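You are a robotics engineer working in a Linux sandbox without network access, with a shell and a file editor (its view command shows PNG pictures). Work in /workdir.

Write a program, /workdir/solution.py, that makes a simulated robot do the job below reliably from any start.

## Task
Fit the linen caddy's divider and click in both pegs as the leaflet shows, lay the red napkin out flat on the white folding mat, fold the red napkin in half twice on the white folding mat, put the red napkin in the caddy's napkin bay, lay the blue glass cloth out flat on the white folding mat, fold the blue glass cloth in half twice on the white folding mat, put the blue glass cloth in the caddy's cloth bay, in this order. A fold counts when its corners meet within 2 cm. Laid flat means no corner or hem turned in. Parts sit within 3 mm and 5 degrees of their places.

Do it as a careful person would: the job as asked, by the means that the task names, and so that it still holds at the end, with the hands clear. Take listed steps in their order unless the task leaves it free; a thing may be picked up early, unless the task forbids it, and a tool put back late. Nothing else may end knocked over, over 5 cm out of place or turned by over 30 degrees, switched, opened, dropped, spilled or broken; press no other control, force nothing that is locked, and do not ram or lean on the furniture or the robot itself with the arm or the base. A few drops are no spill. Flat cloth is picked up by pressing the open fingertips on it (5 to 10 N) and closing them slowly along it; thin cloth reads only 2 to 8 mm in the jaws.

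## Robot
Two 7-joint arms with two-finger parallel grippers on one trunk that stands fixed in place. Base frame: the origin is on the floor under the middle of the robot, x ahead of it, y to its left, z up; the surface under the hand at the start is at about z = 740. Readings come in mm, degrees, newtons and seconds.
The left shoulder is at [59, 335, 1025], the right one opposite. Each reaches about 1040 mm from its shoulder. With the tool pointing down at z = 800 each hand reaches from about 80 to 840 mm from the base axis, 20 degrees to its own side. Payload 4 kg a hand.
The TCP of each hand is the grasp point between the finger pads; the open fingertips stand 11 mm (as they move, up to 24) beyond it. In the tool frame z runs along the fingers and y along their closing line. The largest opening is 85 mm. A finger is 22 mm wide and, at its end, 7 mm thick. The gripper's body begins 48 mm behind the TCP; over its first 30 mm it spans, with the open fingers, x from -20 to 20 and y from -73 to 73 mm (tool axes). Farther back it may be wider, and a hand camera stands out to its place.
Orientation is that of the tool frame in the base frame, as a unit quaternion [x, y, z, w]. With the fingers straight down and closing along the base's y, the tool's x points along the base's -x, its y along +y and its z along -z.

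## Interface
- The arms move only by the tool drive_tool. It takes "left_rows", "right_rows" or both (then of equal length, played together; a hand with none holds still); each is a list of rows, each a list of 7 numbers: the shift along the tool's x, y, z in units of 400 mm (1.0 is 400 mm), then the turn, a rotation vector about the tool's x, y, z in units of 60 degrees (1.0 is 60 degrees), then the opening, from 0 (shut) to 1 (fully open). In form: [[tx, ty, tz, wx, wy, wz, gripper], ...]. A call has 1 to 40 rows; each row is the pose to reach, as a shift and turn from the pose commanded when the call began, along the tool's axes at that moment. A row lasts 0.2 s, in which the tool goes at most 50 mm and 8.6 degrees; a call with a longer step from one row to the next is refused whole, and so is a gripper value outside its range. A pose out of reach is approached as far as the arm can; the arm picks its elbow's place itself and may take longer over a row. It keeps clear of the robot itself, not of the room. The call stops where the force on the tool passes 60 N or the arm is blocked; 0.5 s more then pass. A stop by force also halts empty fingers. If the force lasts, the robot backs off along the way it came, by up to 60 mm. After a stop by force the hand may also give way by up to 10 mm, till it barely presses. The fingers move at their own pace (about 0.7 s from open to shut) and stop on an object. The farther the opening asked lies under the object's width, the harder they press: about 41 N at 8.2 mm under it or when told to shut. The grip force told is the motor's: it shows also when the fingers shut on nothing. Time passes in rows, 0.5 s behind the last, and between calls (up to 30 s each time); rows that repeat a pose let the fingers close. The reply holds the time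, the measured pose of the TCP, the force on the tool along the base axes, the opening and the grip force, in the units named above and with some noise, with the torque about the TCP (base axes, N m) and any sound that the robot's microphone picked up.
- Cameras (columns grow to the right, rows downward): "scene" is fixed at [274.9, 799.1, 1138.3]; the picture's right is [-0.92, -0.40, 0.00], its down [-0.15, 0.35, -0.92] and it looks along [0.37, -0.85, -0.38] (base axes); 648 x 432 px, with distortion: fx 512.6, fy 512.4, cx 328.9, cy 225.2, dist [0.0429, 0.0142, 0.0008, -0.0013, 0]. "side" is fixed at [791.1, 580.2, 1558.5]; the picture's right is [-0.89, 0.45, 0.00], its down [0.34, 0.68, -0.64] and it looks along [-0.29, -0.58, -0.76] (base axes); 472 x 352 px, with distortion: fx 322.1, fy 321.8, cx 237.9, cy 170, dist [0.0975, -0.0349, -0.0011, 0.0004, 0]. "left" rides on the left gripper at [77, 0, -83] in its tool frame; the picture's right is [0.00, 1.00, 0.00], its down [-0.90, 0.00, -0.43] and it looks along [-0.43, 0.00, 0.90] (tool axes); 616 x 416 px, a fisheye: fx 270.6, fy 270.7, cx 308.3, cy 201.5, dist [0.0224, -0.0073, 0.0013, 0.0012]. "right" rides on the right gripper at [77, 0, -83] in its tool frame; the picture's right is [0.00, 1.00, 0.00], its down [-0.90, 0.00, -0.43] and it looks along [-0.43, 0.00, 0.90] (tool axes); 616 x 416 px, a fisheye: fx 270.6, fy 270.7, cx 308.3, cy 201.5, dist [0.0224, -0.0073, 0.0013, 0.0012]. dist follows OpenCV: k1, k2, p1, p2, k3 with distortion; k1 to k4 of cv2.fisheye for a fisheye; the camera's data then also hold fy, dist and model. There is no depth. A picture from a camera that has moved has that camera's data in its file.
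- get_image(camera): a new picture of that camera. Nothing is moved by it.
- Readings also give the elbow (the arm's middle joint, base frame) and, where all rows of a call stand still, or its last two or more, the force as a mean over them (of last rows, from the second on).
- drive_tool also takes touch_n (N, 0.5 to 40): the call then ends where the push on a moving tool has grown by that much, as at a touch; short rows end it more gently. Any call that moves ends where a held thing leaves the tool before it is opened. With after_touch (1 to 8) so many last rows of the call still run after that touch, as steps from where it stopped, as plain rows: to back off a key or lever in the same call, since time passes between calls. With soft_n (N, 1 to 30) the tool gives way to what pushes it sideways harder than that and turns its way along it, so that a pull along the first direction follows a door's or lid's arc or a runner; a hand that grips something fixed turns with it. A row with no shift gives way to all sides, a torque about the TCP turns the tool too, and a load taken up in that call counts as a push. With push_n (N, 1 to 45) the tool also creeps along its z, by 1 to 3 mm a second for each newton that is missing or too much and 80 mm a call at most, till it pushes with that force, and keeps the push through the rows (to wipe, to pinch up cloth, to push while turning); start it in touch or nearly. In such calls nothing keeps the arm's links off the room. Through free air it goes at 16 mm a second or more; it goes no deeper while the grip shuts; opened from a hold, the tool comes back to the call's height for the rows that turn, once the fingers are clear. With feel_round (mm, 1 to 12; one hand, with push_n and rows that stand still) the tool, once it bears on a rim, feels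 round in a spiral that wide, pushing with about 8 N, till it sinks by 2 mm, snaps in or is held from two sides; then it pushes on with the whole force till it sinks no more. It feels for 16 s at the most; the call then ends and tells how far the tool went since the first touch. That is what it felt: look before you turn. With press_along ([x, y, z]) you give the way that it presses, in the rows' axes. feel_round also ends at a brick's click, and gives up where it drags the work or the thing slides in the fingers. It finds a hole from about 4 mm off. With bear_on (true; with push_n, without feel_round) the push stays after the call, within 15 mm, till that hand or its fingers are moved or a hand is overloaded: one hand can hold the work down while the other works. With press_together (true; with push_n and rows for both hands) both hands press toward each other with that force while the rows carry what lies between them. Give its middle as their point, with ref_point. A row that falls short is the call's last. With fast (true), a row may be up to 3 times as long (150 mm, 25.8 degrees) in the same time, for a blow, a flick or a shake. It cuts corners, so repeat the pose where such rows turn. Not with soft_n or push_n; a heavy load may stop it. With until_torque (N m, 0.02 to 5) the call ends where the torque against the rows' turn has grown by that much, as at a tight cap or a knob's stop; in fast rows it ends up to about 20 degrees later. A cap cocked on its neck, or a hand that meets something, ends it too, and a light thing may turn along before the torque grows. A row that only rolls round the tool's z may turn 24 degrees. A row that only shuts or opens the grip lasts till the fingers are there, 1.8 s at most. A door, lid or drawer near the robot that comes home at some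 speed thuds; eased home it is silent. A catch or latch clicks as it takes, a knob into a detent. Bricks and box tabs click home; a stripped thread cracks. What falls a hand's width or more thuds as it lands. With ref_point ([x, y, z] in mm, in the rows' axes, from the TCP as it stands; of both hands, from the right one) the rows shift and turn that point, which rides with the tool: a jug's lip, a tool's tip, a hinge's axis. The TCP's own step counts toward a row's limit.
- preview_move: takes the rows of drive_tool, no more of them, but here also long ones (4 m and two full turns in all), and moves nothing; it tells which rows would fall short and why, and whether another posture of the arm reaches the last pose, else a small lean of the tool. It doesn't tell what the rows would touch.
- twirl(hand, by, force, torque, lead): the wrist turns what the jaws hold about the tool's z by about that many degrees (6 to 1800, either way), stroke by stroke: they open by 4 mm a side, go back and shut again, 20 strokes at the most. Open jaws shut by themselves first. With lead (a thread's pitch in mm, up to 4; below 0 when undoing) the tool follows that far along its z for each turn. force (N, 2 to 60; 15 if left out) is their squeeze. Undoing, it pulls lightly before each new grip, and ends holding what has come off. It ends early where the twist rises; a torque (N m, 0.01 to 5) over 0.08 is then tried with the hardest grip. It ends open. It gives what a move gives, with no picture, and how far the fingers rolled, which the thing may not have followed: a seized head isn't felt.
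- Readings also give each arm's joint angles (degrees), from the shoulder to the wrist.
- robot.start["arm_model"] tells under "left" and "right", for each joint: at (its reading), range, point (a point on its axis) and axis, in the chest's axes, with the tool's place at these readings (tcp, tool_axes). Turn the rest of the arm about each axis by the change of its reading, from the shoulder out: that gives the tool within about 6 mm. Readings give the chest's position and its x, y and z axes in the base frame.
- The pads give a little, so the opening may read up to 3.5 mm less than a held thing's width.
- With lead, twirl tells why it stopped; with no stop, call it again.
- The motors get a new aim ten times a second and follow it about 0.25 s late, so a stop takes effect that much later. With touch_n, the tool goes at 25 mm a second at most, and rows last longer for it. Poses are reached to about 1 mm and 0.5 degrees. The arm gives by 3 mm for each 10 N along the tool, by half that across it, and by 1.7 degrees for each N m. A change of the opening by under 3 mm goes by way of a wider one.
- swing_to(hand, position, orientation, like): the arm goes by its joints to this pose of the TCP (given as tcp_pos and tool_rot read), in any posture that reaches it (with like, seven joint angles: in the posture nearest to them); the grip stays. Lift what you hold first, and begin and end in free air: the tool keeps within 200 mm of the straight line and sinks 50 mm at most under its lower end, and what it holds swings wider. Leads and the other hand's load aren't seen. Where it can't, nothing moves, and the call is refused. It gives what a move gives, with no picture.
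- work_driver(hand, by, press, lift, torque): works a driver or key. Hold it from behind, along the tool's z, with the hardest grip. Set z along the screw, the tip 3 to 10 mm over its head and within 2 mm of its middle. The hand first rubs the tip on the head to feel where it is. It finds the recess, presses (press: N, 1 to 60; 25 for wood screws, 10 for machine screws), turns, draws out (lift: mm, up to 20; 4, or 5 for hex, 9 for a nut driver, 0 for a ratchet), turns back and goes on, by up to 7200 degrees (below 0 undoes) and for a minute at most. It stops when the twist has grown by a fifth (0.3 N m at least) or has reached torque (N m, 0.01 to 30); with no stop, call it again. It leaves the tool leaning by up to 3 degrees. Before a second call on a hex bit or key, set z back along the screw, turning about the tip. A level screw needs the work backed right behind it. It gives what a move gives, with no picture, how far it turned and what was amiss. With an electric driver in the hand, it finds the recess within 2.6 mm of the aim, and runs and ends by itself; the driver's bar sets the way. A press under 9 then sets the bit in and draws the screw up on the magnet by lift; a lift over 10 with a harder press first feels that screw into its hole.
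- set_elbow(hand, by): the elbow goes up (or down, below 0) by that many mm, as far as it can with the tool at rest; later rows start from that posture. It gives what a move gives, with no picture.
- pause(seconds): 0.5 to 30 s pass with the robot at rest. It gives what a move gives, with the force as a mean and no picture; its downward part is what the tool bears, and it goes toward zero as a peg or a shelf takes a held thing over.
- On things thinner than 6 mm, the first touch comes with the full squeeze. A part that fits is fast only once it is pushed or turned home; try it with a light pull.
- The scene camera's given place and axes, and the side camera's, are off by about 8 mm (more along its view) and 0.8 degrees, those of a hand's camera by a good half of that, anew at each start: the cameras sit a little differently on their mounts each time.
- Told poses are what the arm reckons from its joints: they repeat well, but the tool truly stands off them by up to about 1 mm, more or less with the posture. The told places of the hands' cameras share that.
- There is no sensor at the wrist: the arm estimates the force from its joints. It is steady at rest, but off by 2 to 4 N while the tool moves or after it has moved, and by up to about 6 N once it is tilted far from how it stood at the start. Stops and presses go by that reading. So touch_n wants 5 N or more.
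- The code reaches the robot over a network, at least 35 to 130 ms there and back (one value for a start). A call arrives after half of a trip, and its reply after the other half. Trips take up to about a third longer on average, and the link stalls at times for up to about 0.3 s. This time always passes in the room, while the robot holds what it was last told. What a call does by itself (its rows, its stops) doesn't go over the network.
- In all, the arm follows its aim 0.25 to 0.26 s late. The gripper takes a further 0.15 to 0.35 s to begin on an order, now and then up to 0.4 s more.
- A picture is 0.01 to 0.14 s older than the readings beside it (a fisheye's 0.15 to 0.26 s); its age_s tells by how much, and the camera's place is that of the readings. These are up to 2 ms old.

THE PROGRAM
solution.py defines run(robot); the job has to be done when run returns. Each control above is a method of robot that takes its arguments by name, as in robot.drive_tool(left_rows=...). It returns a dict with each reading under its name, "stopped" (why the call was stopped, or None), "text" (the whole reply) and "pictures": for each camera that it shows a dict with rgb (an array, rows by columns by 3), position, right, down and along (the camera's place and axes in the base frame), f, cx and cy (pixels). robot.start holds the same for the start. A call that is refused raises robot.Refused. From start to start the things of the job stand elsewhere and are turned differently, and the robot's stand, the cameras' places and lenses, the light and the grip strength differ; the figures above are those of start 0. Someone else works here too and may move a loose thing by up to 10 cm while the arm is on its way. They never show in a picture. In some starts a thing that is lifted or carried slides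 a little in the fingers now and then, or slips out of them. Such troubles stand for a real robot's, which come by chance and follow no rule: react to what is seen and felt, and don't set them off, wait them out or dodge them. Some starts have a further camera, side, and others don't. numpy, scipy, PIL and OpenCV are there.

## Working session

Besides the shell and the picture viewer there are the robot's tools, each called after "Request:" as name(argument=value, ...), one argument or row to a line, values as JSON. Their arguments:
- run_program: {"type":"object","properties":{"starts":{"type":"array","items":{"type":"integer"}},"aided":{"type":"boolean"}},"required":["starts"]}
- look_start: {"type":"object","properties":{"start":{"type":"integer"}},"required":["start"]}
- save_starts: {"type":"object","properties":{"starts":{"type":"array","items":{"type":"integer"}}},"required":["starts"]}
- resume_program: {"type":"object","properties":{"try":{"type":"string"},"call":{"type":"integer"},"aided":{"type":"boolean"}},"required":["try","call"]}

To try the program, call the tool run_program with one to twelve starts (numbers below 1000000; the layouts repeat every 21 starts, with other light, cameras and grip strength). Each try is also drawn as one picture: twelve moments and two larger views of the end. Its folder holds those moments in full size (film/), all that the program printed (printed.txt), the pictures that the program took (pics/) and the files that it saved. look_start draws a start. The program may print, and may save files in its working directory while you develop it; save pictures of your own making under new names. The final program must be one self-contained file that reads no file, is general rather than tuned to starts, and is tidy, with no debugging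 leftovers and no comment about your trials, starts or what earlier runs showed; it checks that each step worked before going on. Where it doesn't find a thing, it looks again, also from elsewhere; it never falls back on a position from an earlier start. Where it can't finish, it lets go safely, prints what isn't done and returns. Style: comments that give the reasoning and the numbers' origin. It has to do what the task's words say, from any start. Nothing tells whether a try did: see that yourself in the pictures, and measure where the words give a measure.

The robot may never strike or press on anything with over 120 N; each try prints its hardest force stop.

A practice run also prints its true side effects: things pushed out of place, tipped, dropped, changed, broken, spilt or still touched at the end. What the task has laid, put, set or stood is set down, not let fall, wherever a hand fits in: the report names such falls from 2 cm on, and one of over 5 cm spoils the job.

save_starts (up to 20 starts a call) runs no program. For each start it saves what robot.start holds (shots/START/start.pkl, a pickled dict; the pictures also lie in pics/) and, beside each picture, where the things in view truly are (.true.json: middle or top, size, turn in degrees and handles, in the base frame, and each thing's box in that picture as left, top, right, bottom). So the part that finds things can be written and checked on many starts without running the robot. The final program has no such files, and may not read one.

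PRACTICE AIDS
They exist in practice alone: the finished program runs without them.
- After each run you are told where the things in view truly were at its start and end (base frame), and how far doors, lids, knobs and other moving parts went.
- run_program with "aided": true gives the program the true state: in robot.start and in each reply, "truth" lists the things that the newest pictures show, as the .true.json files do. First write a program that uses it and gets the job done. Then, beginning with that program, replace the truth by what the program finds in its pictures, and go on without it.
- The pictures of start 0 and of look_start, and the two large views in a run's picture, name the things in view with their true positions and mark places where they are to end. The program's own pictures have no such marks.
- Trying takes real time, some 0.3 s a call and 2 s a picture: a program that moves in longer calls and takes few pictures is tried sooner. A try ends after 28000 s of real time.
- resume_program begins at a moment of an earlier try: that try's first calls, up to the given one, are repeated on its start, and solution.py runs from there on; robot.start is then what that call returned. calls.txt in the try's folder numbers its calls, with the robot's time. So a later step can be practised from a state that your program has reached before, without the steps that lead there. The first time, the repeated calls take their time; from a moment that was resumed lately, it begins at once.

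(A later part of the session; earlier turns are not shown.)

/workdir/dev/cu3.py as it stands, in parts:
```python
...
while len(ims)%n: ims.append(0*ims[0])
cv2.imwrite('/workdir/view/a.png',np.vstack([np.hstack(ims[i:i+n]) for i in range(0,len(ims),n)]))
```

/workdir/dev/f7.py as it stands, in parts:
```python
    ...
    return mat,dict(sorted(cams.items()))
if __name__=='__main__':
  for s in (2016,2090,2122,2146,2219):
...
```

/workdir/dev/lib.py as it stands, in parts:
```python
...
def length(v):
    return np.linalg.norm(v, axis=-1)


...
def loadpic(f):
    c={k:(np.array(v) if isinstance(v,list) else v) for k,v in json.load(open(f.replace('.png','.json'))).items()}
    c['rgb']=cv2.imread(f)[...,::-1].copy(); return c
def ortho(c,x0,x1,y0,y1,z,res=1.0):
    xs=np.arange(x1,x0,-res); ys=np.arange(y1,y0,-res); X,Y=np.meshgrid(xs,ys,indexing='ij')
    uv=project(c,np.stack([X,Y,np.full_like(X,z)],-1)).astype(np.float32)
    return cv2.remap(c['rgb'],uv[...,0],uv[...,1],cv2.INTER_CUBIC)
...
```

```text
truly, at the start (base frame, mm): caddy divider middle [720.0, -19.0, 779.0], turned -89.0 degrees; red marker peg middle [789.0, 12.0, 754.0], turned 161.0 degrees; blue marker peg middle [796.0, -65.0, 754.0], turned -132.0 degrees; red napkin middle [448.0, -328.0, 759.0], its own corners [[470.0, -340.0, 741.0], [373.0, -248.0, 741.0], [367.0, -292.0, 741.0], [442.0, -376.0, 741.0]], 25% lying open; white folding mat top [498.0, -35.0, 742.0], turned 90.0 degrees; caddy's napkin bay top [439.0, 253.0, 744.0], turned 90.0 degrees; blue glass cloth middle [591.0, -462.0, 762.0], its own corners [[521.0, -461.0, 743.0], [561.0, -524.0, 741.0], [643.0, -514.0, 741.0], [577.0, -440.0, 741.0]], 23% lying open; caddy's cloth bay top [635.0, 253.0, 744.0], turned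 90.0 degrees; linen caddy middle [537.0, 266.0, 760.0], turned 0.0 degrees; parts holder middle [703.0, -19.0, 754.0], turned -89.0 degrees
truly, at the end (base frame, mm): caddy divider middle [537.0, 251.0, 769.0], turned -90.0 degrees; red marker peg middle [437.0, 361.0, 786.0], turned -170.0 degrees; blue marker peg middle [637.0, 361.0, 786.0], turned -56.0 degrees; red napkin middle [439.0, 247.0, 748.0], its own corners [[361.0, 167.0, 745.0], [370.0, 188.0, 748.0], [378.0, 176.0, 748.0], [367.0, 178.0, 748.0]], 25% lying open; white folding mat top [498.0, -35.0, 742.0], turned 90.0 degrees; caddy's napkin bay top [439.0, 250.0, 744.0], turned 90.0 degrees; blue glass cloth middle [639.0, 240.0, 752.0], its own corners [[692.0, 158.0, 764.0], [713.0, 180.0, 761.0], [700.0, 173.0, 745.0], [703.0, 172.0, 755.0]], 24% lying open; caddy's cloth bay top [635.0, 250.0, 744.0], turned 90.0 degrees; descaler carton middle [439.0, 540.0, 749.0], turned -4.0 degrees; test strip case middle [564.0, 545.0, 748.0], turned 5.0 degrees; brown mailer right inner wall middle [462.0, 652.0, 741.0], turned to 0.0 degrees (shut 90.0, open 0.0); brown mailer right wall top middle [462.0, 689.0, 741.0], turned to 0.0 degrees (shut 90.0, open 0.0); brown mailer right outer wall middle [462.0, 727.0, 741.0], turned to -0.0 degrees (shut 90.0, open 0.0); brown mailer right back ear middle [549.0, 741.0, 741.0], turned to 0.0 degrees (shut 90.0, open 0.0); brown mailer right front ear middle [375.0, 741.0, 741.0], turned to -0.0 degrees (shut 90.0, open 0.0); linen caddy middle [537.0, 263.0, 760.0], turned 0.0 degrees
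truly, parts that move: brown mailer right inner wall turns from 90 (shut) to 0 (open) degrees: 0 at the start, 0 to 0 on the way, 0 at the end; brown mailer right wall top turns from 90 (shut) to 0 (open) degrees: 0 at the start, 0 to 0 on the way, 0 at the end; brown mailer right outer wall turns from 90 (shut) to 0 (open) degrees: -0 at the start, -0 to -0 on the way, -0 at the end; brown mailer right back ear turns from 90 (shut) to 0 (open) degrees: 0 at the start, 0 to 0 on the way, 0 at the end; brown mailer right front ear turns from 90 (shut) to 0 (open) degrees: -0 at the start, -0 to -0 on the way, -0 at the end; brown mailer right lid wing turns from 90 (shut) to 0 (open) degrees: 0 at the start, 0 to 0 on the way, 0 at the end; brown mailer lid turns from 90 (shut) to 0 (open) degrees: -0 at the start, -0 to -0 on the way, -0 at the end
Laying out the blue cloth: it slid from the fingers.

start 5194: the program ran to its end; ended at 394 s after 138 calls; force stops 0; side effects: none; picture: runs/085_start5194/film.png
truly, at the start (base frame, mm): caddy divider middle [675.0, -35.0, 779.0], turned -90.0 degrees; red marker peg middle [725.0, -60.0, 754.0], turned -167.0 degrees; blue marker peg middle [642.0, -238.0, 754.0], turned -154.0 degrees; red napkin middle [398.0, -328.0, 759.0], its own corners [[420.0, -340.0, 741.0], [323.0, -248.0, 741.0], [317.0, -292.0, 741.0], [392.0, -376.0, 741.0]], 25% lying open; white folding mat top [448.0, -35.0, 742.0], turned 90.0 degrees; caddy's napkin bay top [389.0, 253.0, 744.0], turned 90.0 degrees; blue glass cloth middle [541.0, -462.0, 762.0], its own corners [[471.0, -461.0, 743.0], [511.0, -524.0, 741.0], [593.0, -514.0, 741.0], [527.0, -440.0, 741.0]], 23% lying open; caddy's cloth bay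 top [585.0, 253.0, 744.0], turned 90.0 degrees; linen caddy middle [487.0, 266.0, 760.0], turned 0.0 degrees; parts holder middle [658.0, -35.0, 754.0], turned -90.0 degrees; leaflet middle [884.0, 80.0, 873.0], turned -99.0 degrees
truly, at the end (base frame, mm): caddy divider middle [522.0, 131.0, 744.0], turned -173.0 degrees; red marker peg middle [725.0, -60.0, 754.0], turned -167.0 degrees; blue marker peg middle [642.0, -238.0, 754.0], turned -154.0 degrees; red napkin middle [398.0, -328.0, 759.0], its own corners [[420.0, -340.0, 741.0], [323.0, -248.0, 741.0], [317.0, -292.0, 741.0], [392.0, -376.0, 741.0]], 25% lying open; white folding mat top [448.0, -35.0, 742.0], turned 90.0 degrees; caddy's napkin bay top [383.0, 259.0, 744.0], turned 91.0 degrees; blue glass cloth middle [541.0, -462.0, 762.0], its own corners [[471.0, -461.0, 743.0], [511.0, -524.0, 741.0], [593.0, -514.0, 741.0], [527.0, -440.0, 741.0]], 23% lying open; caddy's cloth bay top [579.0, 262.0, 744.0], turned 91.0 degrees; test strip case middle [514.0, 545.0, 748.0], turned 5.0 degrees; descaler carton middle [389.0, 540.0, 749.0], turned -4.0 degrees; brown mailer right inner wall middle [412.0, 652.0, 741.0], turned to 0.0 degrees (shut 90.0, open 0.0); brown mailer right wall top middle [412.0, 689.0, 741.0], turned to 0.0 degrees (shut 90.0, open 0.0); brown mailer right outer wall middle [412.0, 727.0, 741.0], turned to -0.0 degrees (shut 90.0, open 0.0); brown mailer right back ear middle [499.0, 741.0, 741.0], turned to 0.0 degrees (shut 90.0, open 0.0); brown mailer right lid wing middle [587.0, 748.0, 741.0], turned to 0.0 degrees (shut 90.0, open 0.0); linen caddy middle [481.0, 273.0, 760.0], turned 1.0 degrees
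truly, parts that move: brown mailer right inner wall turns from 90 (shut) to 0 (open) degrees: 0 at the start, 0 to 0 on the way, 0 at the end; brown mailer right wall top turns from 90 (shut) to 0 (open) degrees: 0 at the start, 0 to 0 on the way, 0 at the end; brown mailer right outer wall turns from 90 (shut) to 0 (open) degrees: -0 at the start, -0 to -0 on the way, -0 at the end; brown mailer right back ear turns from 90 (shut) to 0 (open) degrees: 0 at the start, 0 to 0 on the way, 0 at the end; brown mailer right lid wing turns from 90 (shut) to 0 (open) degrees: 0 at the start, 0 to 0 on the way, 0 at the end; brown mailer right front ear turns from 90 (shut) to 0 (open) degrees: -0 at the start, -0 to -0 on the way, -0 at the end; brown mailer back wall turns from 90 (shut) to 0 (open) degrees: -0 at the start, -0 to -0 on the way, -0 at the end; brown mailer lid turns from 90 (shut) to 0 (open) degrees: -0 at the start, -0 to -0 on the way, -0 at the end
Fitting the divider: the divider won't go into its slot.
Fitting the divider: it slid from the fingers.
Fitting the divider: the fingers could not get round the divider.
Fitting the divider: the fingers could not get round the divider.
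Fitting the divider: the fingers could not get round the divider.
Fitting the divider: the fingers could not get round the divider.
Stopped (the divider isn't in its slot). Not done: fitting the divider, clicking in the blue peg, clicking in the red peg, folding and stowing the napkin, folding and stowing the glass cloth.

start 5216: the program ran to its end; ended at 1680 s after 790 calls; force stops 0; side effects: none; picture: runs/085_start5216/film.png
truly, at the start (base frame, mm): caddy divider middle [718.0, -96.0, 779.0], turned -89.0 degrees; red marker peg middle [721.0, -231.0, 754.0], turned 170.0 degrees; blue marker peg middle [798.0, -93.0, 754.0], turned -102.0 degrees; red napkin middle [448.0, -378.0, 759.0], its own corners [[470.0, -390.0, 741.0], [373.0, -298.0, 741.0], [367.0, -342.0, 741.0], [442.0, -426.0, 741.0]], 25% lying open; white folding mat top [498.0, -85.0, 742.0], turned 90.0 degrees; caddy's napkin bay top [439.0, 203.0, 744.0], turned 90.0 degrees; blue glass cloth middle [591.0, -512.0, 762.0], its own corners [[521.0, -511.0, 743.0], [561.0, -574.0, 741.0], [643.0, -564.0, 741.0], [577.0, -490.0, 741.0]], 23% lying open; caddy's cloth bay top [635.0, 203.0, 744.0], turned 90.0 degrees; linen caddy middle [537.0, 216.0, 760.0], turned 0.0 degrees; parts holder middle [701.0, -97.0, 754.0], turned -89.0 degrees
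truly, at the end (base frame, mm): caddy divider middle [535.0, 206.0, 769.0], turned -90.0 degrees; red marker peg middle [437.0, 318.0, 786.0], turned -85.0 degrees; blue marker peg middle [637.0, 316.0, 786.0], turned -103.0 degrees; red napkin middle [438.0, 197.0, 748.0], its own corners [[370.0, 116.0, 746.0], [370.0, 132.0, 750.0], [368.0, 123.0, 745.0], [370.0, 128.0, 760.0]], 27% lying open; white folding mat top [498.0, -85.0, 742.0], turned 90.0 degrees; caddy's napkin bay top [438.0, 207.0, 744.0], turned 90.0 degrees; blue glass cloth middle [632.0, 201.0, 752.0], its own corners [[569.0, 117.0, 745.0], [566.0, 141.0, 746.0], [566.0, 123.0, 757.0], [570.0, 122.0, 747.0]], 25% lying open; caddy's cloth bay top [634.0, 205.0, 744.0], turned 90.0 degrees; descaler carton middle [439.0, 490.0, 749.0], turned -4.0 degrees; brown mailer right inner wall middle [462.0, 602.0, 741.0], turned to 0.0 degrees (shut 90.0, open 0.0); test strip case middle [564.0, 495.0, 748.0], turned 5.0 degrees; brown mailer right wall top middle [462.0, 639.0, 741.0], turned to 0.0 degrees (shut 90.0, open 0.0); brown mailer right outer wall middle [462.0, 677.0, 741.0], turned to -0.0 degrees (shut 90.0, open 0.0); brown mailer right back ear middle [549.0, 691.0, 741.0], turned to 0.0 degrees (shut 90.0, open 0.0); brown mailer right lid wing middle [637.0, 698.0, 741.0], turned to 0.0 degrees (shut 90.0, open 0.0); brown mailer middle [462.0, 810.0, 741.0], turned -90.0 degrees
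truly, parts that move: brown mailer right inner wall turns from 90 (shut) to 0 (open) degrees: 0 at the start, 0 to 0 on the way, 0 at the end; brown mailer right wall top turns from 90 (shut) to 0 (open) degrees: 0 at the start, 0 to 0 on the way, 0 at the end; brown mailer right outer wall turns from 90 (shut) to 0 (open) degrees: -0 at the start, -0 to -0 on the way, -0 at the end; brown mailer right back ear turns from 90 (shut) to 0 (open) degrees: 0 at the start, 0 to 0 on the way, 0 at the end; brown mailer right lid wing turns from 90 (shut) to 0 (open) degrees: 0 at the start, 0 to 0 on the way, 0 at the end; brown mailer lid turns from 90 (shut) to 0 (open) degrees: -0 at the start, -0 to -0 on the way, -0 at the end; brown mailer right front ear turns from 90 (shut) to 0 (open) degrees: -0 at the start, -0 to -0 on the way, -0 at the end; brown mailer back wall turns from 90 (shut) to 0 (open) degrees: -0 at the start, -0 to -0 on the way, -0 at the end
The red cloth needs doing again: it has come unfolded.

start 5238: the program ran to its end; ended at 1560 s after 698 calls; force stops 0; side effects: none; picture: runs/085_start5238/film.png
truly, at the start (base frame, mm): caddy divider middle [669.0, -20.0, 779.0], turned -89.0 degrees; red marker peg middle [487.0, -42.0, 756.0], turned 91.0 degrees; blue marker peg middle [737.0, -140.0, 754.0], turned -1.0 degrees; red napkin middle [398.0, -328.0, 759.0], its own corners [[420.0, -340.0, 741.0], [323.0, -248.0, 741.0], [317.0, -292.0, 741.0], [392.0, -376.0, 741.0]], 25% lying open; white folding mat top [448.0, -35.0, 742.0], turned 90.0 degrees; caddy's napkin bay top [389.0, 253.0, 744.0], turned 90.0 degrees; blue glass cloth middle [541.0, -462.0, 762.0], its own corners [[471.0, -461.0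, 743.0], [511.0, -524.0, 741.0], [593.0, -514.0, 741.0], [527.0, -440.0, 741.0]], 23% lying open; caddy's cloth bay top [585.0, 253.0, 744.0], turned 90.0 degrees; linen caddy middle [487.0, 266.0, 760.0], turned 0.0 degrees; parts holder middle [652.0, -20.0, 754.0], turned -89.0 degrees
truly, at the end (base frame, mm): caddy divider middle [488.0, 257.0, 769.0], turned -90.0 degrees; red marker peg middle [388.0, 369.0, 786.0], turned 135.0 degrees; blue marker peg middle [588.0, 368.0, 786.0], turned -16.0 degrees; red napkin middle [403.0, 248.0, 753.0], its own corners [[452.0, 165.0, 767.0], [457.0, 179.0, 758.0], [464.0, 181.0, 745.0], [475.0, 185.0, 755.0]], 24% lying open; white folding mat top [448.0, -35.0, 742.0], turned 90.0 degrees; caddy's napkin bay top [390.0, 258.0, 744.0], turned 90.0 degrees; blue glass cloth middle [582.0, 265.0, 752.0], its own corners [[499.0, 205.0, 748.0], [512.0, 196.0, 748.0], [508.0, 197.0, 752.0], [511.0, 205.0, 745.0]], 25% lying open; caddy's cloth bay top [586.0, 257.0, 744.0], turned 90.0 degrees; test strip case middle [514.0, 545.0, 748.0], turned 5.0 degrees; descaler carton middle [389.0, 540.0, 749.0], turned -4.0 degrees; brown mailer right inner wall middle [412.0, 652.0, 741.0], turned to 0.0 degrees (shut 90.0, open 0.0); brown mailer right wall top middle [412.0, 689.0, 741.0], turned to 0.0 degrees (shut 90.0, open 0.0); brown mailer right outer wall middle [412.0, 727.0, 741.0], turned to -0.0 degrees (shut 90.0, open 0.0); brown mailer right back ear middle [499.0, 741.0, 741.0], turned to 0.0 degrees (shut 90.0, open 0.0); brown mailer right lid wing middle [587.0, 748.0, 741.0], turned to 0.0 degrees (shut 90.0, open 0.0); linen caddy middle [488.0, 270.0, 760.0], turned 0.0 degrees
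truly, parts that move: brown mailer right inner wall turns from 90 (shut) to 0 (open) degrees: 0 at the start, 0 to 0 on the way, 0 at the end; brown mailer right wall top turns from 90 (shut) to 0 (open) degrees: 0 at the start, 0 to 0 on the way, 0 at the end; brown mailer right outer wall turns from 90 (shut) to 0 (open) degrees: -0 at the start, -0 to -0 on the way, -0 at the end; brown mailer right back ear turns from 90 (shut) to 0 (open) degrees: 0 at the start, 0 to 0 on the way, 0 at the end; brown mailer right lid wing turns from 90 (shut) to 0 (open) degrees: 0 at the start, 0 to 0 on the way, 0 at the end; brown mailer right front ear turns from 90 (shut) to 0 (open) degrees: -0 at the start, -0 to -0 on the way, -0 at the end
The red cloth needs doing again: the cloth has shifted.

start 5260: the program ran to its end; ended at 1170 s after 538 calls; force stops 0; side effects: none; picture: runs/085_start5260/film.png
truly, at the start (base frame, mm): caddy divider middle [820.0, -142.0, 779.0], turned -88.0 degrees; red marker peg middle [867.0, -1.0, 754.0], turned -16.0 degrees; blue marker peg middle [627.0, -163.0, 756.0], turned 10.0 degrees; red napkin middle [548.0, -378.0, 759.0], its own corners [[570.0, -390.0, 741.0], [473.0, -298.0, 741.0], [467.0, -342.0, 741.0], [542.0, -426.0, 741.0]], 25% lying open; white folding mat top [598.0, -85.0, 742.0], turned 90.0 degrees; caddy's napkin bay top [539.0, 203.0, 744.0], turned 90.0 degrees; blue glass cloth middle [691.0, -511.0, 762.0], its own corners [[621.0, -511.0, 743.0], [661.0, -574.0, 741.0], [743.0, -564.0, 741.0], [677.0, -490.0, 741.0]], 23% lying open; caddy's cloth bay top [735.0, 203.0, 744.0], turned 90.0 degrees; linen caddy middle [637.0, 216.0, 760.0], turned 0.0 degrees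; parts holder middle [803.0, -143.0, 754.0], turned -88.0 degrees
truly, at the end (base frame, mm): caddy divider middle [636.0, 201.0, 769.0], turned -90.0 degrees; red marker peg middle [537.0, 312.0, 786.0], turned 44.0 degrees; blue marker peg middle [737.0, 311.0, 786.0], turned -104.0 degrees; red napkin middle [533.0, 202.0, 749.0], its own corners [[447.0, 154.0, 776.0], [463.0, 142.0, 749.0], [460.0, 138.0, 749.0], [460.0, 135.0, 745.0]], 27% lying open; white folding mat top [598.0, -85.0, 742.0], turned 90.0 degrees; caddy's napkin bay top [538.0, 201.0, 744.0], turned 90.0 degrees; blue glass cloth middle [745.0, 205.0, 751.0], its own corners [[827.0, 151.0, 768.0], [827.0, 150.0, 745.0], [753.0, 142.0, 748.0], [796.0, 133.0, 745.0]], 23% lying open; caddy's cloth bay top [734.0, 200.0, 744.0], turned 90.0 degrees; descaler carton middle [539.0, 490.0, 749.0], turned -4.0 degrees; brown mailer right inner wall middle [562.0, 602.0, 741.0], turned to 0.0 degrees (shut 90.0, open 0.0); brown mailer right wall top middle [562.0, 639.0, 741.0], turned to 0.0 degrees (shut 90.0, open 0.0); brown mailer right front ear middle [475.0, 691.0, 741.0], turned to -0.0 degrees (shut 90.0, open 0.0); brown mailer right outer wall middle [562.0, 677.0, 741.0], turned to -0.0 degrees (shut 90.0, open 0.0); test strip case middle [664.0, 495.0, 748.0], turned 5.0 degrees; brown mailer right back ear middle [649.0, 691.0, 741.0], turned to 0.0 degrees (shut 90.0, open 0.0); brown mailer front wall middle [473.0, 810.0, 741.0], turned to 0.0 degrees (shut 90.0, open 0.0)
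truly, parts that move: brown mailer right inner wall turns from 90 (shut) to 0 (open) degrees: 0 at the start, 0 to 0 on the way, 0 at the end; brown mailer right wall top turns from 90 (shut) to 0 (open) degrees: 0 at the start, 0 to 0 on the way, 0 at the end; brown mailer right outer wall turns from 90 (shut) to 0 (open) degrees: -0 at the start, -0 to -0 on the way, -0 at the end; brown mailer right back ear turns from 90 (shut) to 0 (open) degrees: 0 at the start, 0 to 0 on the way, 0 at the end; brown mailer right lid wing turns from 90 (shut) to 0 (open) degrees: 0 at the start, 0 to 0 on the way, 0 at the end; brown mailer right front ear turns from 90 (shut) to 0 (open) degrees: -0 at the start, -0 to -0 on the way, -0 at the end; brown mailer front wall turns from 90 (shut) to 0 (open) degrees: 0 at the start, 0 to 0 on the way, 0 at the end
Fitting the blue peg: the blue peg is not where it was.

start 5282: the program ran to its end; ended at 1370 s after 635 calls; force stops 0; side effects: none; picture: runs/085_start5282/film.png
truly, at the start (base frame, mm): caddy divider middle [825.0, -35.0, 779.0], turned -90.0 degrees; red marker peg middle [662.0, -164.0, 756.0], turned -58.0 degrees; blue marker peg middle [897.0, 54.0, 754.0], turned -162.0 degrees; red napkin middle [548.0, -328.0, 759.0], its own corners [[570.0, -340.0, 741.0], [473.0, -248.0, 741.0], [467.0, -292.0, 741.0], [542.0, -376.0, 741.0]], 25% lying open; white folding mat top [598.0, -35.0, 742.0], turned 90.0 degrees; caddy's napkin bay top [539.0, 253.0, 744.0], turned 90.0 degrees; blue glass cloth middle [691.0, -461.0, 762.0], its own corners [[621.0, -461.0, 743.0], [661.0, -524.0, 741.0], [743.0, -514.0, 741.0], [677.0, -440.0, 741.0]], 23% lying open; caddy's cloth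 bay top [735.0, 253.0, 744.0], turned 90.0 degrees; linen caddy middle [637.0, 266.0, 760.0], turned 0.0 degrees
truly, at the end (base frame, mm): caddy divider middle [638.0, 258.0, 769.0], turned -90.0 degrees; red marker peg middle [538.0, 369.0, 786.0], turned -58.0 degrees; blue marker peg middle [738.0, 369.0, 786.0], turned 178.0 degrees; red napkin middle [536.0, 256.0, 750.0], its own corners [[465.0, 178.0, 754.0], [466.0, 201.0, 752.0], [461.0, 190.0, 752.0], [464.0, 186.0, 748.0]], 25% lying open; white folding mat top [598.0, -35.0, 742.0], turned 90.0 degrees; caddy's napkin bay top [540.0, 258.0, 744.0], turned 90.0 degrees; blue glass cloth middle [735.0, 252.0, 749.0], its own corners [[664.0, 171.0, 753.0], [673.0, 176.0, 746.0], [668.0, 178.0, 745.0], [667.0, 186.0, 745.0]], 26% lying open; caddy's cloth bay top [736.0, 258.0, 744.0], turned 90.0 degrees; descaler carton middle [539.0, 540.0, 749.0], turned -4.0 degrees; brown mailer right inner wall middle [562.0, 652.0, 741.0], turned to 0.0 degrees (shut 90.0, open 0.0); brown mailer right wall top middle [562.0, 689.0, 741.0], turned to 0.0 degrees (shut 90.0, open 0.0); test strip case middle [664.0, 545.0, 748.0], turned 5.0 degrees; brown mailer right front ear middle [475.0, 741.0, 741.0], turned to -0.0 degrees (shut 90.0, open 0.0); brown mailer right outer wall middle [562.0, 727.0, 741.0], turned to -0.0 degrees (shut 90.0, open 0.0); brown mailer right back ear middle [649.0, 741.0, 741.0], turned to 0.0 degrees (shut 90.0, open 0.0); linen caddy middle [638.0, 271.0, 760.0], turned 0.0 degrees
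truly, parts that move: brown mailer right inner wall turns from 90 (shut) to 0 (open) degrees: 0 at the start, 0 to 0 on the way, 0 at the end; brown mailer right wall top turns from 90 (shut) to 0 (open) degrees: 0 at the start, 0 to 0 on the way, 0 at the end; brown mailer right outer wall turns from 90 (shut) to 0 (open) degrees: -0 at the start, -0 to -0 on the way, -0 at the end; brown mailer right front ear turns from 90 (shut) to 0 (open) degrees: -0 at the start, -0 to -0 on the way, -0 at the end; brown mailer right back ear turns from 90 (shut) to 0 (open) degrees: 0 at the start, 0 to 0 on the way, 0 at the end; brown mailer right lid wing turns from 90 (shut) to 0 (open) degrees: 0 at the start, 0 to 0 on the way, 0 at the end; brown mailer front wall turns from 90 (shut) to 0 (open) degrees: 0 at the start, 0 to 0 on the way, 0 at the end
```

```bash
cp /workdir/solution.py /workdir/dev/sol_085.py
```

```text
(no output)
```

```bash
cd /workdir; for d in runs/085*; do echo $d $(stat -c %y $d/calls.txt | cut -c12-19) $(stat -c %y $d/film.png | cut -c12-19) $(ls $d/pics/*.png | wc -l) first $(ls -tr --full-time $d/pics | sed -n 2p | awk '{print $7}' | cut -c1-8) last $(ls -t --full-time $d/pics | sed -n 2p | awk '{print $7}'| cut -c1-8); done; ls runs/085_start5040; tail -30 runs/085_start5040/calls.txt | cut -c1-160; cat src/78_touch.py
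```

```text
runs/085_start5040 00:00:00 00:00:00 107 first 00:00:00 last 00:00:00
runs/085_start5062 00:00:00 00:00:00 96 first 00:00:00 last 00:00:00
runs/085_start5084 00:00:00 00:00:00 107 first 00:00:00 last 00:00:00
runs/085_start5106 00:00:00 00:00:00 104 first 00:00:00 last 00:00:00
runs/085_start5128 00:00:00 00:00:00 93 first 00:00:00 last 00:00:00
runs/085_start5150 00:00:00 00:00:00 93 first 00:00:00 last 00:00:00
runs/085_start5172 00:00:00 00:00:00 100 first 00:00:00 last 00:00:00
runs/085_start5194 00:00:00 00:00:00 46 first 00:00:00 last 00:00:00
runs/085_start5216 00:00:00 00:00:00 148 first 00:00:00 last 00:00:00
runs/085_start5238 00:00:00 00:00:00 110 first 00:00:00 last 00:00:00
runs/085_start5260 00:00:00 00:00:00 106 first 00:00:00 last 00:00:00
runs/085_start5282 00:00:00 00:00:00 105 first 00:00:00 last 00:00:00
calls.txt
film
film.png
pics
printed.txt
solution.py
497 1043.5 s get_image
498 1044.7 s drive_tool
499 1044.8 s get_image
500 1046.2 s drive_tool
501 1051.8 s drive_tool
502 1051.9 s get_image
503 1055.2 s drive_tool
504 1058.6 s drive_tool
505 1058.7 s get_image
506 1064.3 s drive_tool
507 1065.2 s drive_tool
508 1066.8 s set_elbow
509 1066.9 s preview_move
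510 1068.1 s drive_tool
511 1072.1 s drive_tool
512 1073.3 s drive_tool
513 1074.5 s drive_tool
514 1083.1 s drive_tool
515 1084.5 s drive_tool
516 1087.3 s drive_tool
517 1091.7 s drive_tool
518 1091.8 s get_image
519 1096.3 s drive_tool
520 1096.5 s get_image
521 1099.0 s drive_tool
522 1102.0 s drive_tool
523 1103.4 s drive_tool
524 1106.1 s drive_tool
525 1106.1 s get_image
526 1109.3 s drive_tool


# ---------------------------------------------------------------- fingertip work

FINGER_PUSH = 7.5  # enough to stand clear of the force reading's 4 N error
FACE = grid(np.arange(-11, 12, 2), np.arange(-7, 8, 2), TIP)  # the end of the shut fingers, in the tool frame


def share_out(bench, regions, way):
    """Who works on each region (a list of points) with shut fingertips, and with which tool axes.

    Returns turns, each {hand: (index of the region, axes)}. Two hands work at once where they can."""
    def best(shares):
        cost, poses = min((plan(bench, {h: [Station(regions[k], closing, 0, 0.6, 2, 0, 0.02)] for h, k in shares.items()}, room=50)
                           for closing in (way, np.cross(UP, way))), key=lambda option: option[0])
        return cost, poses and {h: (k, poses[h][0][1]) for h, k in shares.items()}

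    singles = [min((best({h: k}) for h in HANDS), key=lambda option: option[0]) for k in range(len(regions))]
    print('   share', [round(c) for c, _ in singles])  #DEV
    if max(cost for cost, _ in singles) > 150:
        raise Unreached('no fingertip gets there')
    options = [(sum(cost for cost, _ in singles) + 25, [turn for _, turn in singles])]
    if len(regions) == 2 and length(np.array(regions[0])[:, None] - regions[1]).min() > 170:
        for order in itertools.permutations(range(2)):
            if (regions[order[0]][0] - regions[order[1]][0])[1] > -60:
                cost, together = best(dict(zip(HANDS, order)))
                options.append((cost, [together]))
    return min(options, key=lambda option: option[0])[1]


def touching(point, axes):
    """The TCP's place at which the shut fingertips stand on a point. Leaning, they touch with one edge."""
    face = FACE @ axes.T
    return point - at(face[face[:, 2] < face[:, 2].min() + LAYER / 2].mean(0), face[:, 2].min())


def approach(bench, poses):
    """Bring shut fingertips 28 mm over where they will touch, above any standing tip. A hand without work is parked."""
    bot = bench.bot
    above = {h: (place + 28 * UP, axes, 0) for h, (place, axes) in poses.items()}
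    if all(length(bot.place(h) - above[h][0]) < 110 and np.abs(bot.axes(h) - above[h][1]).max() < 0.1 for h in above):
        bot.go({h: [(at(bot.place(h), above[h][0][2]), None, 0), above[h]] for h in above}, step=32)
    else:
        bot.travel({h: above.get(h) or bot.parked(h) for h in HANDS}, level=860, rest=1)


def lift_off(bench, hands):
    """The first millimetres go slowly: they take off the push, and with it the arm's sideways strain."""
    bot = bench.bot
    bot.drive({h: [(bot.place(h) + rise * UP, bot.axes(h), 0) for rise in (2, 4, 12, 28)] for h in hands})


def nudge(bench, shifts, way, force):
    """Press a fingertip on the cloth at each point and slide it by its shift.

    The pads grip cloth better than the mat does, and the mat better than cloth, so only the top layer follows."""
    bot = bench.bot
    for turn in share_out(bench, [[point, point + shift] for point, shift in shifts], way):
        poses = {h: (touching(shifts[k][0], axes), axes) for h, (k, axes) in turn.items()}
        approach(bench, poses)
        count = min(2 + int(max(length(shifts[k][1]) for k, _ in turn.values()) / 4), 30)
        before = own_or_none(bench)  #DEV
        bot.drive({h: [(poses[h][0] + rise * UP + share * shifts[k][1], axes, 0)
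                       for rise, share in [(16, 0)] + [(7, share) for share in np.r_[[0] * 4, np.linspace(0, 1, count), 1]]]
                   for h, (k, axes) in turn.items()}, push_n=force)
        print('   nudge end', [(h[0], 'z%.1f' % (bot.place(h) - poses[h][0])[2], bot.force(h).round().tolist()) for h in turn])  #DEV
        lift_off(bench, turn)
        moved(bench, before, [shifts[k][1] for k, _ in turn.values()])  #DEV
```

```bash
cd /workdir; cat dev/e84.py | head -60; sed -n 60,270p src/79_parts.py | grep -v "#DEV"
```

```text
_odds = corner_odds
def aided_odds(bench):
    def corner_odds(outline, trail):
        vertices, odds = _odds(outline, trail); t = cloth_truth(bench)
        if not t: return vertices, odds
        T = np.array(t['own_corners'])
        return vertices, [0.95 if length((T - v.point)[:, :2]).min() < 18 else min(o, 0.5) for v, o in zip(vertices, odds)]
    globals()['corner_odds'] = corner_odds
class Enough(BaseException): pass
_note, _nudge = Robot.note, nudge
def note(self, reply):
    _note(self, reply)
    if self.state['time_s'] > 660: raise Enough()
    return reply
Robot.note = note
def nudge(bench, shifts, way, force):
    (point, shift), bot = shifts[0], bench.bot
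    if bench.floor(point) != CADDY_FLOOR or 'stack' not in _L: return _nudge(bench, shifts, way, force)
    (hand, (_, axes)), = share_out(bench, [[point, point + shift]], way)[0].items()
    place = touching(point, axes); approach(bench, {hand: (place, axes)})
    bot.drive({hand: [(place + rise * UP, axes, 0) for rise in (16, 7, 7, 7, 7)]}, push_n=force); stack(bench, 'bay 0')
    for k in range(1, 5):
        bot.drive({hand: [(at(place + (7 * k - b) * way, bot.place(hand)[2]), axes, 0) for b in (3.5, 0, 0)]}, push_n=force); stack(bench, 'bay %d' % (7 * k))
    lift_off(bench, [hand]); stack(bench, 'bay off')
def run(robot):
    try:
        bench = setup(robot); fit_divider(bench); aided_odds(bench)
        colour = bench.colour = ('red', 'blue')[START() // 21 % 2]
        if colour == 'blue': P['drag_x'] = 45
        put_away(bench, colour); print('ALLDONE')
    except Enough: print('ENOUGH')
    except Exception: print(traceback.format_exc())
    tilted = plate @ turn([0, 1, 0], tilt)
    return caddy.middle + (25 + rise) * UP + shift * caddy.y + (plate - tilted) @ corner, tilted


def slot_slack(bench, hand, lean, tilt=0):
    return min(bench.bot.arm[hand].slack(*arch_grip(*in_slot(bench.caddy, *pose), lean)) for pose in ((0,), (55,), (40, 0, tilt)))


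def from_two_sides(bench, point, height, back):
    """Two pictures of a point, by the hand that gets at it more easily."""
    def yaws(hand):
        return [bearing(bench.bot.arm[hand].outward(point)) + side * np.array([35, 20, 50, 80]) for side in (1, -1)]

    def merit(hand):
        slack = min(bench.bot.arm[hand].slack(*bench.bot.viewing(hand, point, height, each, back)[:2]) for each in yaws(hand))
        return min(slack, 15) + 5 * (SIDE[hand] * point[1] > 0)

    hand = max(HANDS, key=merit)
    bench.alone(hand)
    return [bench.eyes.view(hand, point, height, yaws=each, back=back) for each in yaws(hand)]


def locate_divider(bench):
    """The divider's pose on its holder, from close by; None if it doesn't stand there."""
    rough = find_divider(bench.overview, bench.on_mat(230, 0), 160, ON_HOLDER)
    target, way = (bench.on_mat(230, 0), bearing(bench.mat_axes[:, 0])) if rough is None else (rough[:3], rough[3] - 90)
    bench.alone('right')
    pose = find_divider([bench.eyes.view('right', target, 190, yaws=[way], back=120, learn=True)], target, 150, ON_HOLDER)
    if pose is not None:
        along, behind = heading(pose[3]), heading(pose[3] - 90)
        bench.holder = [(pose[:3] - 17 * behind - 75 * along, pose[:3] - 17 * behind + 75 * along, 35, HOLDER_TOP),
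                        (pose[:3] - 78 * along, pose[:3] + 78 * along, 12, HOLDER_TOP + 14)]
    return pose


def seek_divider(bench, around):
    """The pose of a divider that has been dropped near a point, or has slid on from there."""
    for target in [at(around, MAT_TOP), bench.caddy.middle, bench.mat, bench.on_mat(280, 120), bench.on_mat(250, -150)]:
        pose = find_divider(from_two_sides(bench, target, 280, 60), target, 200, ANY_LIE + ON_HOLDER)
        if pose is not None and any(length((pose[:3] - (one + other) / 2)[:2]) < 35 for one, other, *_ in bench.holder[1:]):
            standing = locate_divider(bench)
            if standing is not None:
                return standing
        if pose is not None:
            pose, score = fitted(DIVIDER_SHAPE, from_two_sides(bench, pose[:3], 190, 70), 'grey', [pose], (3, 3, 3, 2, 2, 6))
            if score > 0.5:
                return pose
    raise Setback('the divider is not to be seen')


def take_standing(bench, pose):
    """Grip the upright divider by its arch. Returns the hand and its lean along the plate."""
    bot = bench.bot
    plate = pose_axes(pose) @ turn(UP, 180 * (heading(pose[3]) @ bench.caddy.y < 0))

    def hand_at(lean, pitch):
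        return arch_grip(pose[:3], plate @ turn([1, 0, 0], -pitch), lean)

    def merit(hand, lean, pitch):
        place, axes = hand_at(lean, pitch)
        slack = min(slot_slack(bench, hand, lean), *(bot.arm[hand].slack(place + rise * UP, axes) for rise in (0, 55)))
        return min(slack, 5) - 0.02 * abs(lean - 15) - 0.6 * pitch - (hand == 'left')

    # Leaning along the plate is free. Pitching rocks the holder, so it is only for a far-off divider.
    hand, lean, pitch = max(itertools.product(HANDS, range(-20, 46, 5), range(0, 13, 2)), key=lambda option: merit(*option))
    place, axes = hand_at(lean, pitch)
    if clearance(place, axes, 22, bench.caddy.obstacles()[:4]) < 0:
        rake(bench, pose[:3] + 25 * UP)
        raise Setback('the fingers could not get round the divider')
    bench.alone(hand)
    bot.travel({hand: (place + 45 * UP, axes, 22)}, rest=2)
    # Seen edge on, a divider that has been moved meanwhile leaves bare table.
    _, score = fitted(DIVIDER_SHAPE, [bench.eyes.look(hand)], 'grey', [pose], (3, 0, 0, 1, 0, 0))
    if score < 0.2:
        raise Setback('the divider is not where it was')
    bot.go({hand: [(place, axes, 22)] * 2 + [(place, axes, 0)]}, step=25, rest=3)
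    if not 2 < bot.opening(hand) < 7:
        raise Setback('the fingers missed the divider')
    bot.move(hand, place + 45 * UP, step=12)
    return hand, lean


def take_lying(bench, pose):
    """Pick the divider up across its width and hand it over, arch up. Returns like take_standing()."""
    bot, options = bench.bot, []
    for giver, facing, lean in itertools.product(HANDS, (0, 180), range(-20, 21, 10)):
        # Held out with its length ahead and rolled by 45 degrees, it offers each hand an easy way in.
        plate, held = pose_axes(pose), turn([1, 0, 0], 45 * SIDE[giver])
        plate = plate @ turn(UP, 180 * (plate[2, 1] * SIDE[giver] < 0))
        axes = turn([1, 0, 0], -90 * SIDE[giver]) @ tool(facing, lean)
        # It is gripped 52 mm off its middle, which leaves the arch free. There it is 48 mm wide.
        place = np.array([52, 0, -1.0]) - (finger_reach(48) - 1.5) * axes[:, 2] + 11 * abs(axes[1, 0]) * np.array([0, SIDE[giver], 0])
        first, last = (pose[:3] + plate @ place, plate @ axes), (HANDOVER + held @ place, held @ axes)
        slack = min(bot.arm[giver].slack(*each) for each in (first, (first[0] + 60 * UP, first[1]), last))
        room = clearance(*first, 62, bench.obstacles())
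        options.append((min(slack, 10) + 5 * min(room - 1, 0) - 0.2 * abs(lean), min(slack, room), giver, first, last, held))
    _, room, giver, (place, axes), last, held = max(options, key=lambda option: option[0])
    if room < 0 or abs(axes[2, 1]) > 0.35:
        rake(bench, pose[:3] + 40 * pose_axes(pose)[:, 0])
        raise Setback('the fingers could not get round the divider')
    taker = HANDS[giver == 'left']
    bench.alone(giver)
    bot.travel({giver: (place + 50 * UP, axes, 62)})
    bot.move(giver, place + 5 * UP, step=20, rest=1)
    # Only the fingers' last 3 mm get hold of a plate that lies flat, so they feel for the table.
    if pose[2] < bench.floor(pose[:3]) + 6:
        bot.move(giver, place - 8 * UP, step=3, touch_n=6)
        place = bot.place(giver) + 2.5 * UP
    bot.go({giver: [(place, axes, 62), (place, axes, 0)]}, rest=3)
    if not 40 < bot.opening(giver) < 53:
        raise Setback('the fingers missed the divider')
    bot.move(giver, place + 50 * UP, step=15)
    bot.travel({giver: (*last, None)}, level=HANDOVER[2])
    lean = max(range(0, 46, 5), key=lambda lean: min(slot_slack(bench, taker, lean), 5) - 0.02 * abs(lean - 15))
    place, axes = arch_grip(HANDOVER, held, lean)
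    bot.travel({taker: (place + 70 * held[:, 2], axes, 24)}, level=HANDOVER[2])
    bot.go({taker: [(place, axes, 24), (place, axes, 0)]}, step=15, rest=3)
    if not 2 < bot.opening(taker) < 7:
        raise Setback('the second hand missed the divider')
    bot.drive({giver: [(last[0] - back * last[1][:, 2], last[1], 66) for back in (0, 0, 0, 0, 20, 50, 90)]})
    bench.alone(taker)
    return taker, lean


def insert_divider(bench, hand, lean):
    """Lower the held divider into the slot and press it home."""
    bot = bench.bot

    def hand_at(*pose):
        return *arch_grip(*in_slot(bench.caddy, *pose), lean), None

    # The rim is 36 mm over the floor; 30 mm more clear it even if the plate has turned in the fingers.
    bot.travel({hand: hand_at(66)}, rest=2, level=890)
    if not bot.holding(hand):
        raise Setback('it slid from the fingers')
    seen = find_caddy([bench.eyes.look(hand, learn=bench.caddy.middle)], bench.caddy.middle, 300)
    if seen is None or length(seen.middle - bench.caddy.middle) > 8:
        bench.measure_caddy(hand)
        bot.travel({hand: hand_at(66)}, level=890)
    else:
        bench.caddy = Caddy(*((seen.socket(colour) + bench.caddy.socket(colour)) / 2 for colour in ('red', 'blue')))
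    # The plate has only 2 mm of play at each end, less than the cameras are sure of. So one end dips
    # in first and goes up to its wall, which the light caddy yields to; then the other end must fit.
    end = 1 if slot_slack(bench, hand, lean, 7) > -3 else -1
    bot.go({hand: [hand_at(44, -3.5 * end, 7 * end)]}, step=20, rest=1)
    bot.go({hand: [hand_at(27, -3.5 * end, 7 * end), hand_at(27, 6.5 * end, 7 * end), hand_at(27, 5 * end, 0),
                   hand_at(-4, 4.5 * end, 0)]}, step=5, touch_n=10)
    seat = hand_at(0, 4.5 * end)[0]
    # A plate that has slid down in the fingers leaves the hand a little high, one on the rim 18 mm or more.
    if bot.place(hand)[2] > seat[2] + 10:
        bot.push(hand, 10, feel_round=4)
        if bot.place(hand)[2] > seat[2] + 10:
            raise Setback("the divider won't go into its slot")
    bot.move(hand, opening=25, rest=1)
    bench.caddy = bench.caddy.shifted(at(bot.place(hand) - hand_at(0)[0], 0))
    return press_home(bench, hand, at(bench.caddy.middle, CADDY_FLOOR + 50), 14)


def divider_seated(bench):
    """Whether it shows in the slot from above; beside the slot's ribs it would be 6 mm off."""
    cam = bench.measure_caddy()
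    seat = np.r_[in_slot(bench.caddy)[0], bearing(bench.caddy.y), 0, 0]
    pose, score = fitted(DIVIDER_SHAPE, [cam], 'grey', [seat], (3, 0, 0, 2, 0, 0))
    return score > 0.35 and length((pose - seat)[:3]) + 1.6 * abs(pose[3] - seat[3]) < 4.5


def fit_divider(bench):
    bench.measure_caddy()
    around = None
    for _ in range(7):
        try:
            pose = locate_divider(bench) if around is None else None
            if pose is None:
                pose = seek_divider(bench, bench.on_mat(230, 0) if around is None else around)
            hand, lean = (take_standing if pose_axes(pose)[2, 2] > 0.88 else take_lying)(bench, pose)
            around = bench.caddy.middle
            if insert_divider(bench, hand, lean) < 3 and divider_seated(bench):
                return
        except Setback as trouble:
            print('Fitting the divider: %s.' % trouble)
            lost = set_down(bench)
            around = None if around is None else lost
            bench.measure_caddy()
    raise Setback("the divider isn't in its slot")


# ---------------------------------------------------------------- pegs

def peg_grip(bench, pose, goal, point):
    """The best grip that takes a peg from one pose to another, `point` mm up its axis.

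    Returns the least room that it leaves, the hand, and the hand's first and last pose."""
    start, end = pose_axes(pose), pose_axes(goal)
    # The fingers close across the peg's axis, so a turn about the closing line stands it up.
    yaws = np.arange(0, 360, 15) if pose[4] != PEG_LYING else pose[3] + np.arange(0, 360, 180 if point else 90)
    yaws, leans, shifts = grid(yaws, np.arange(-45, 56, 5), (0, -5, 5)).T
    axes = tool(yaws, leans)
```

```bash
cd /workdir; cat > dev/v85.py <<'EOF'
import sys,glob,json,re; sys.path.insert(0,'dev')
import lib; from lib import *
print=lib._print
END={5040:([[378,174,754],[391,203,750],[391,198,768],[381,175,752]],[[557,181,758],[565,185,756],[564,182,751],[568,186,745]]),
5062:([[414,95,764],[387,86,747],[396,87,759],[384,91,765]],[[623,83,752],[609,73,746],[606,71,746],[599,72,745]]),
5084:([[369,181,745],[375,203,770],[374,181,754],[392,187,746]],[[568,182,745],[575,188,757],[575,188,759],[575,193,759]]),
5106:([[296,196,769],[311,183,745],[320,172,753],[318,175,745]],[[531,193,755],[530,184,749],[558,189,753],[538,193,745]]),
5128:([[362,74,745],[366,75,749],[362,74,751],[356,92,747]],[[567,73,759],[580,77,755],[593,63,745],[592,73,745]]),
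5150:([[420,39,755],[420,44,752],[418,31,745],[424,44,764]],[[651,43,745],[710,53,745],[696,51,745],[675,46,745]]),
5172:([[361,167,745],[370,188,748],[378,176,748],[367,178,748]],[[692,158,764],[713,180,761],[700,173,745],[703,172,755]]),
5216:([[370,116,746],[370,132,750],[368,123,745],[370,128,760]],[[569,117,745],[566,141,746],[566,123,757],[570,122,747]]),
5238:([[452,165,767],[457,179,758],[464,181,745],[475,185,755]],[[499,205,748],[512,196,748],[508,197,752],[511,205,745]]),
5260:([[447,154,776],[463,142,749],[460,138,749],[460,135,745]],[[827,151,768],[827,150,745],[753,142,748],[796,133,745]]),
5282:([[465,178,754],[466,201,752],[461,190,752],[464,186,748]],[[664,171,753],[673,176,746],[668,178,745],[667,186,745]])}
if __name__=='__main__':
  tiles=[]
  for s,cs in END.items():
    out=[]
    for c in cs:
        c=np.array(c,float)[:,:2]; out.append((int(round(length(c[:,None]-c).max())),int(round(length(c-np.roll(c,1,0)).max()))))
    print(s,out)
    f=sorted(glob.glob('runs/085_start%d/pics/*_*t.png'%s))[-1]; cam=loadpic(f)
    m=(np.mean(cs[0],0)+np.mean(cs[1],0))/2; R=np.array(cs[0]+cs[1],float)
    mx={5040:537,5062:438,5084:538,5106:488,5128:537,5150:587,5172:537,5216:535,5238:488,5260:636,5282:638}[s]
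    x0,x1,y0,y1=mx-205,mx+205,m[1]-40,m[1]+190
    im=ortho(cam,x0,x1,y0,y1,748,0.8)[...,::-1].copy()
    for k,p in enumerate(R): 
        q=(int((y1-p[1])/0.8),int((x1-p[0])/0.8)); cv2.circle(im,q,2,(0,255,255),-1); cv2.putText(im,str(k%4),(q[0]+4,q[1]),0,0.35,(0,255,0),1)
    cv2.putText(im,str(s),(5,20),0,0.6,(255,0,255),2); tiles.append(cv2.resize(im,(288,512)))
  tiles.append(tiles[0]*0)
  cv2.imwrite('view/a.png',np.vstack([np.hstack(tiles[:6]),np.hstack(tiles[6:])]))
EOF
python3 dev/v85.py; cp runs/085_start5194/film.png view/b.png
```

```text
5040 [(32, 32), (12, 12)]
5062 [(30, 30), (26, 26)]
5084 [(24, 24), (13, 13)]
5106 [(34, 30), (28, 28)]
5128 [(20, 19), (28, 25)]
5150 [(14, 14), (60, 60)]
5172 [(23, 23), (30, 30)]
5216 [(16, 16), (24, 24)]
5238 [(30, 30), (16, 16)]
5260 [(23, 23), (75, 74)]
5282 [(23, 23), (15, 15)]
```

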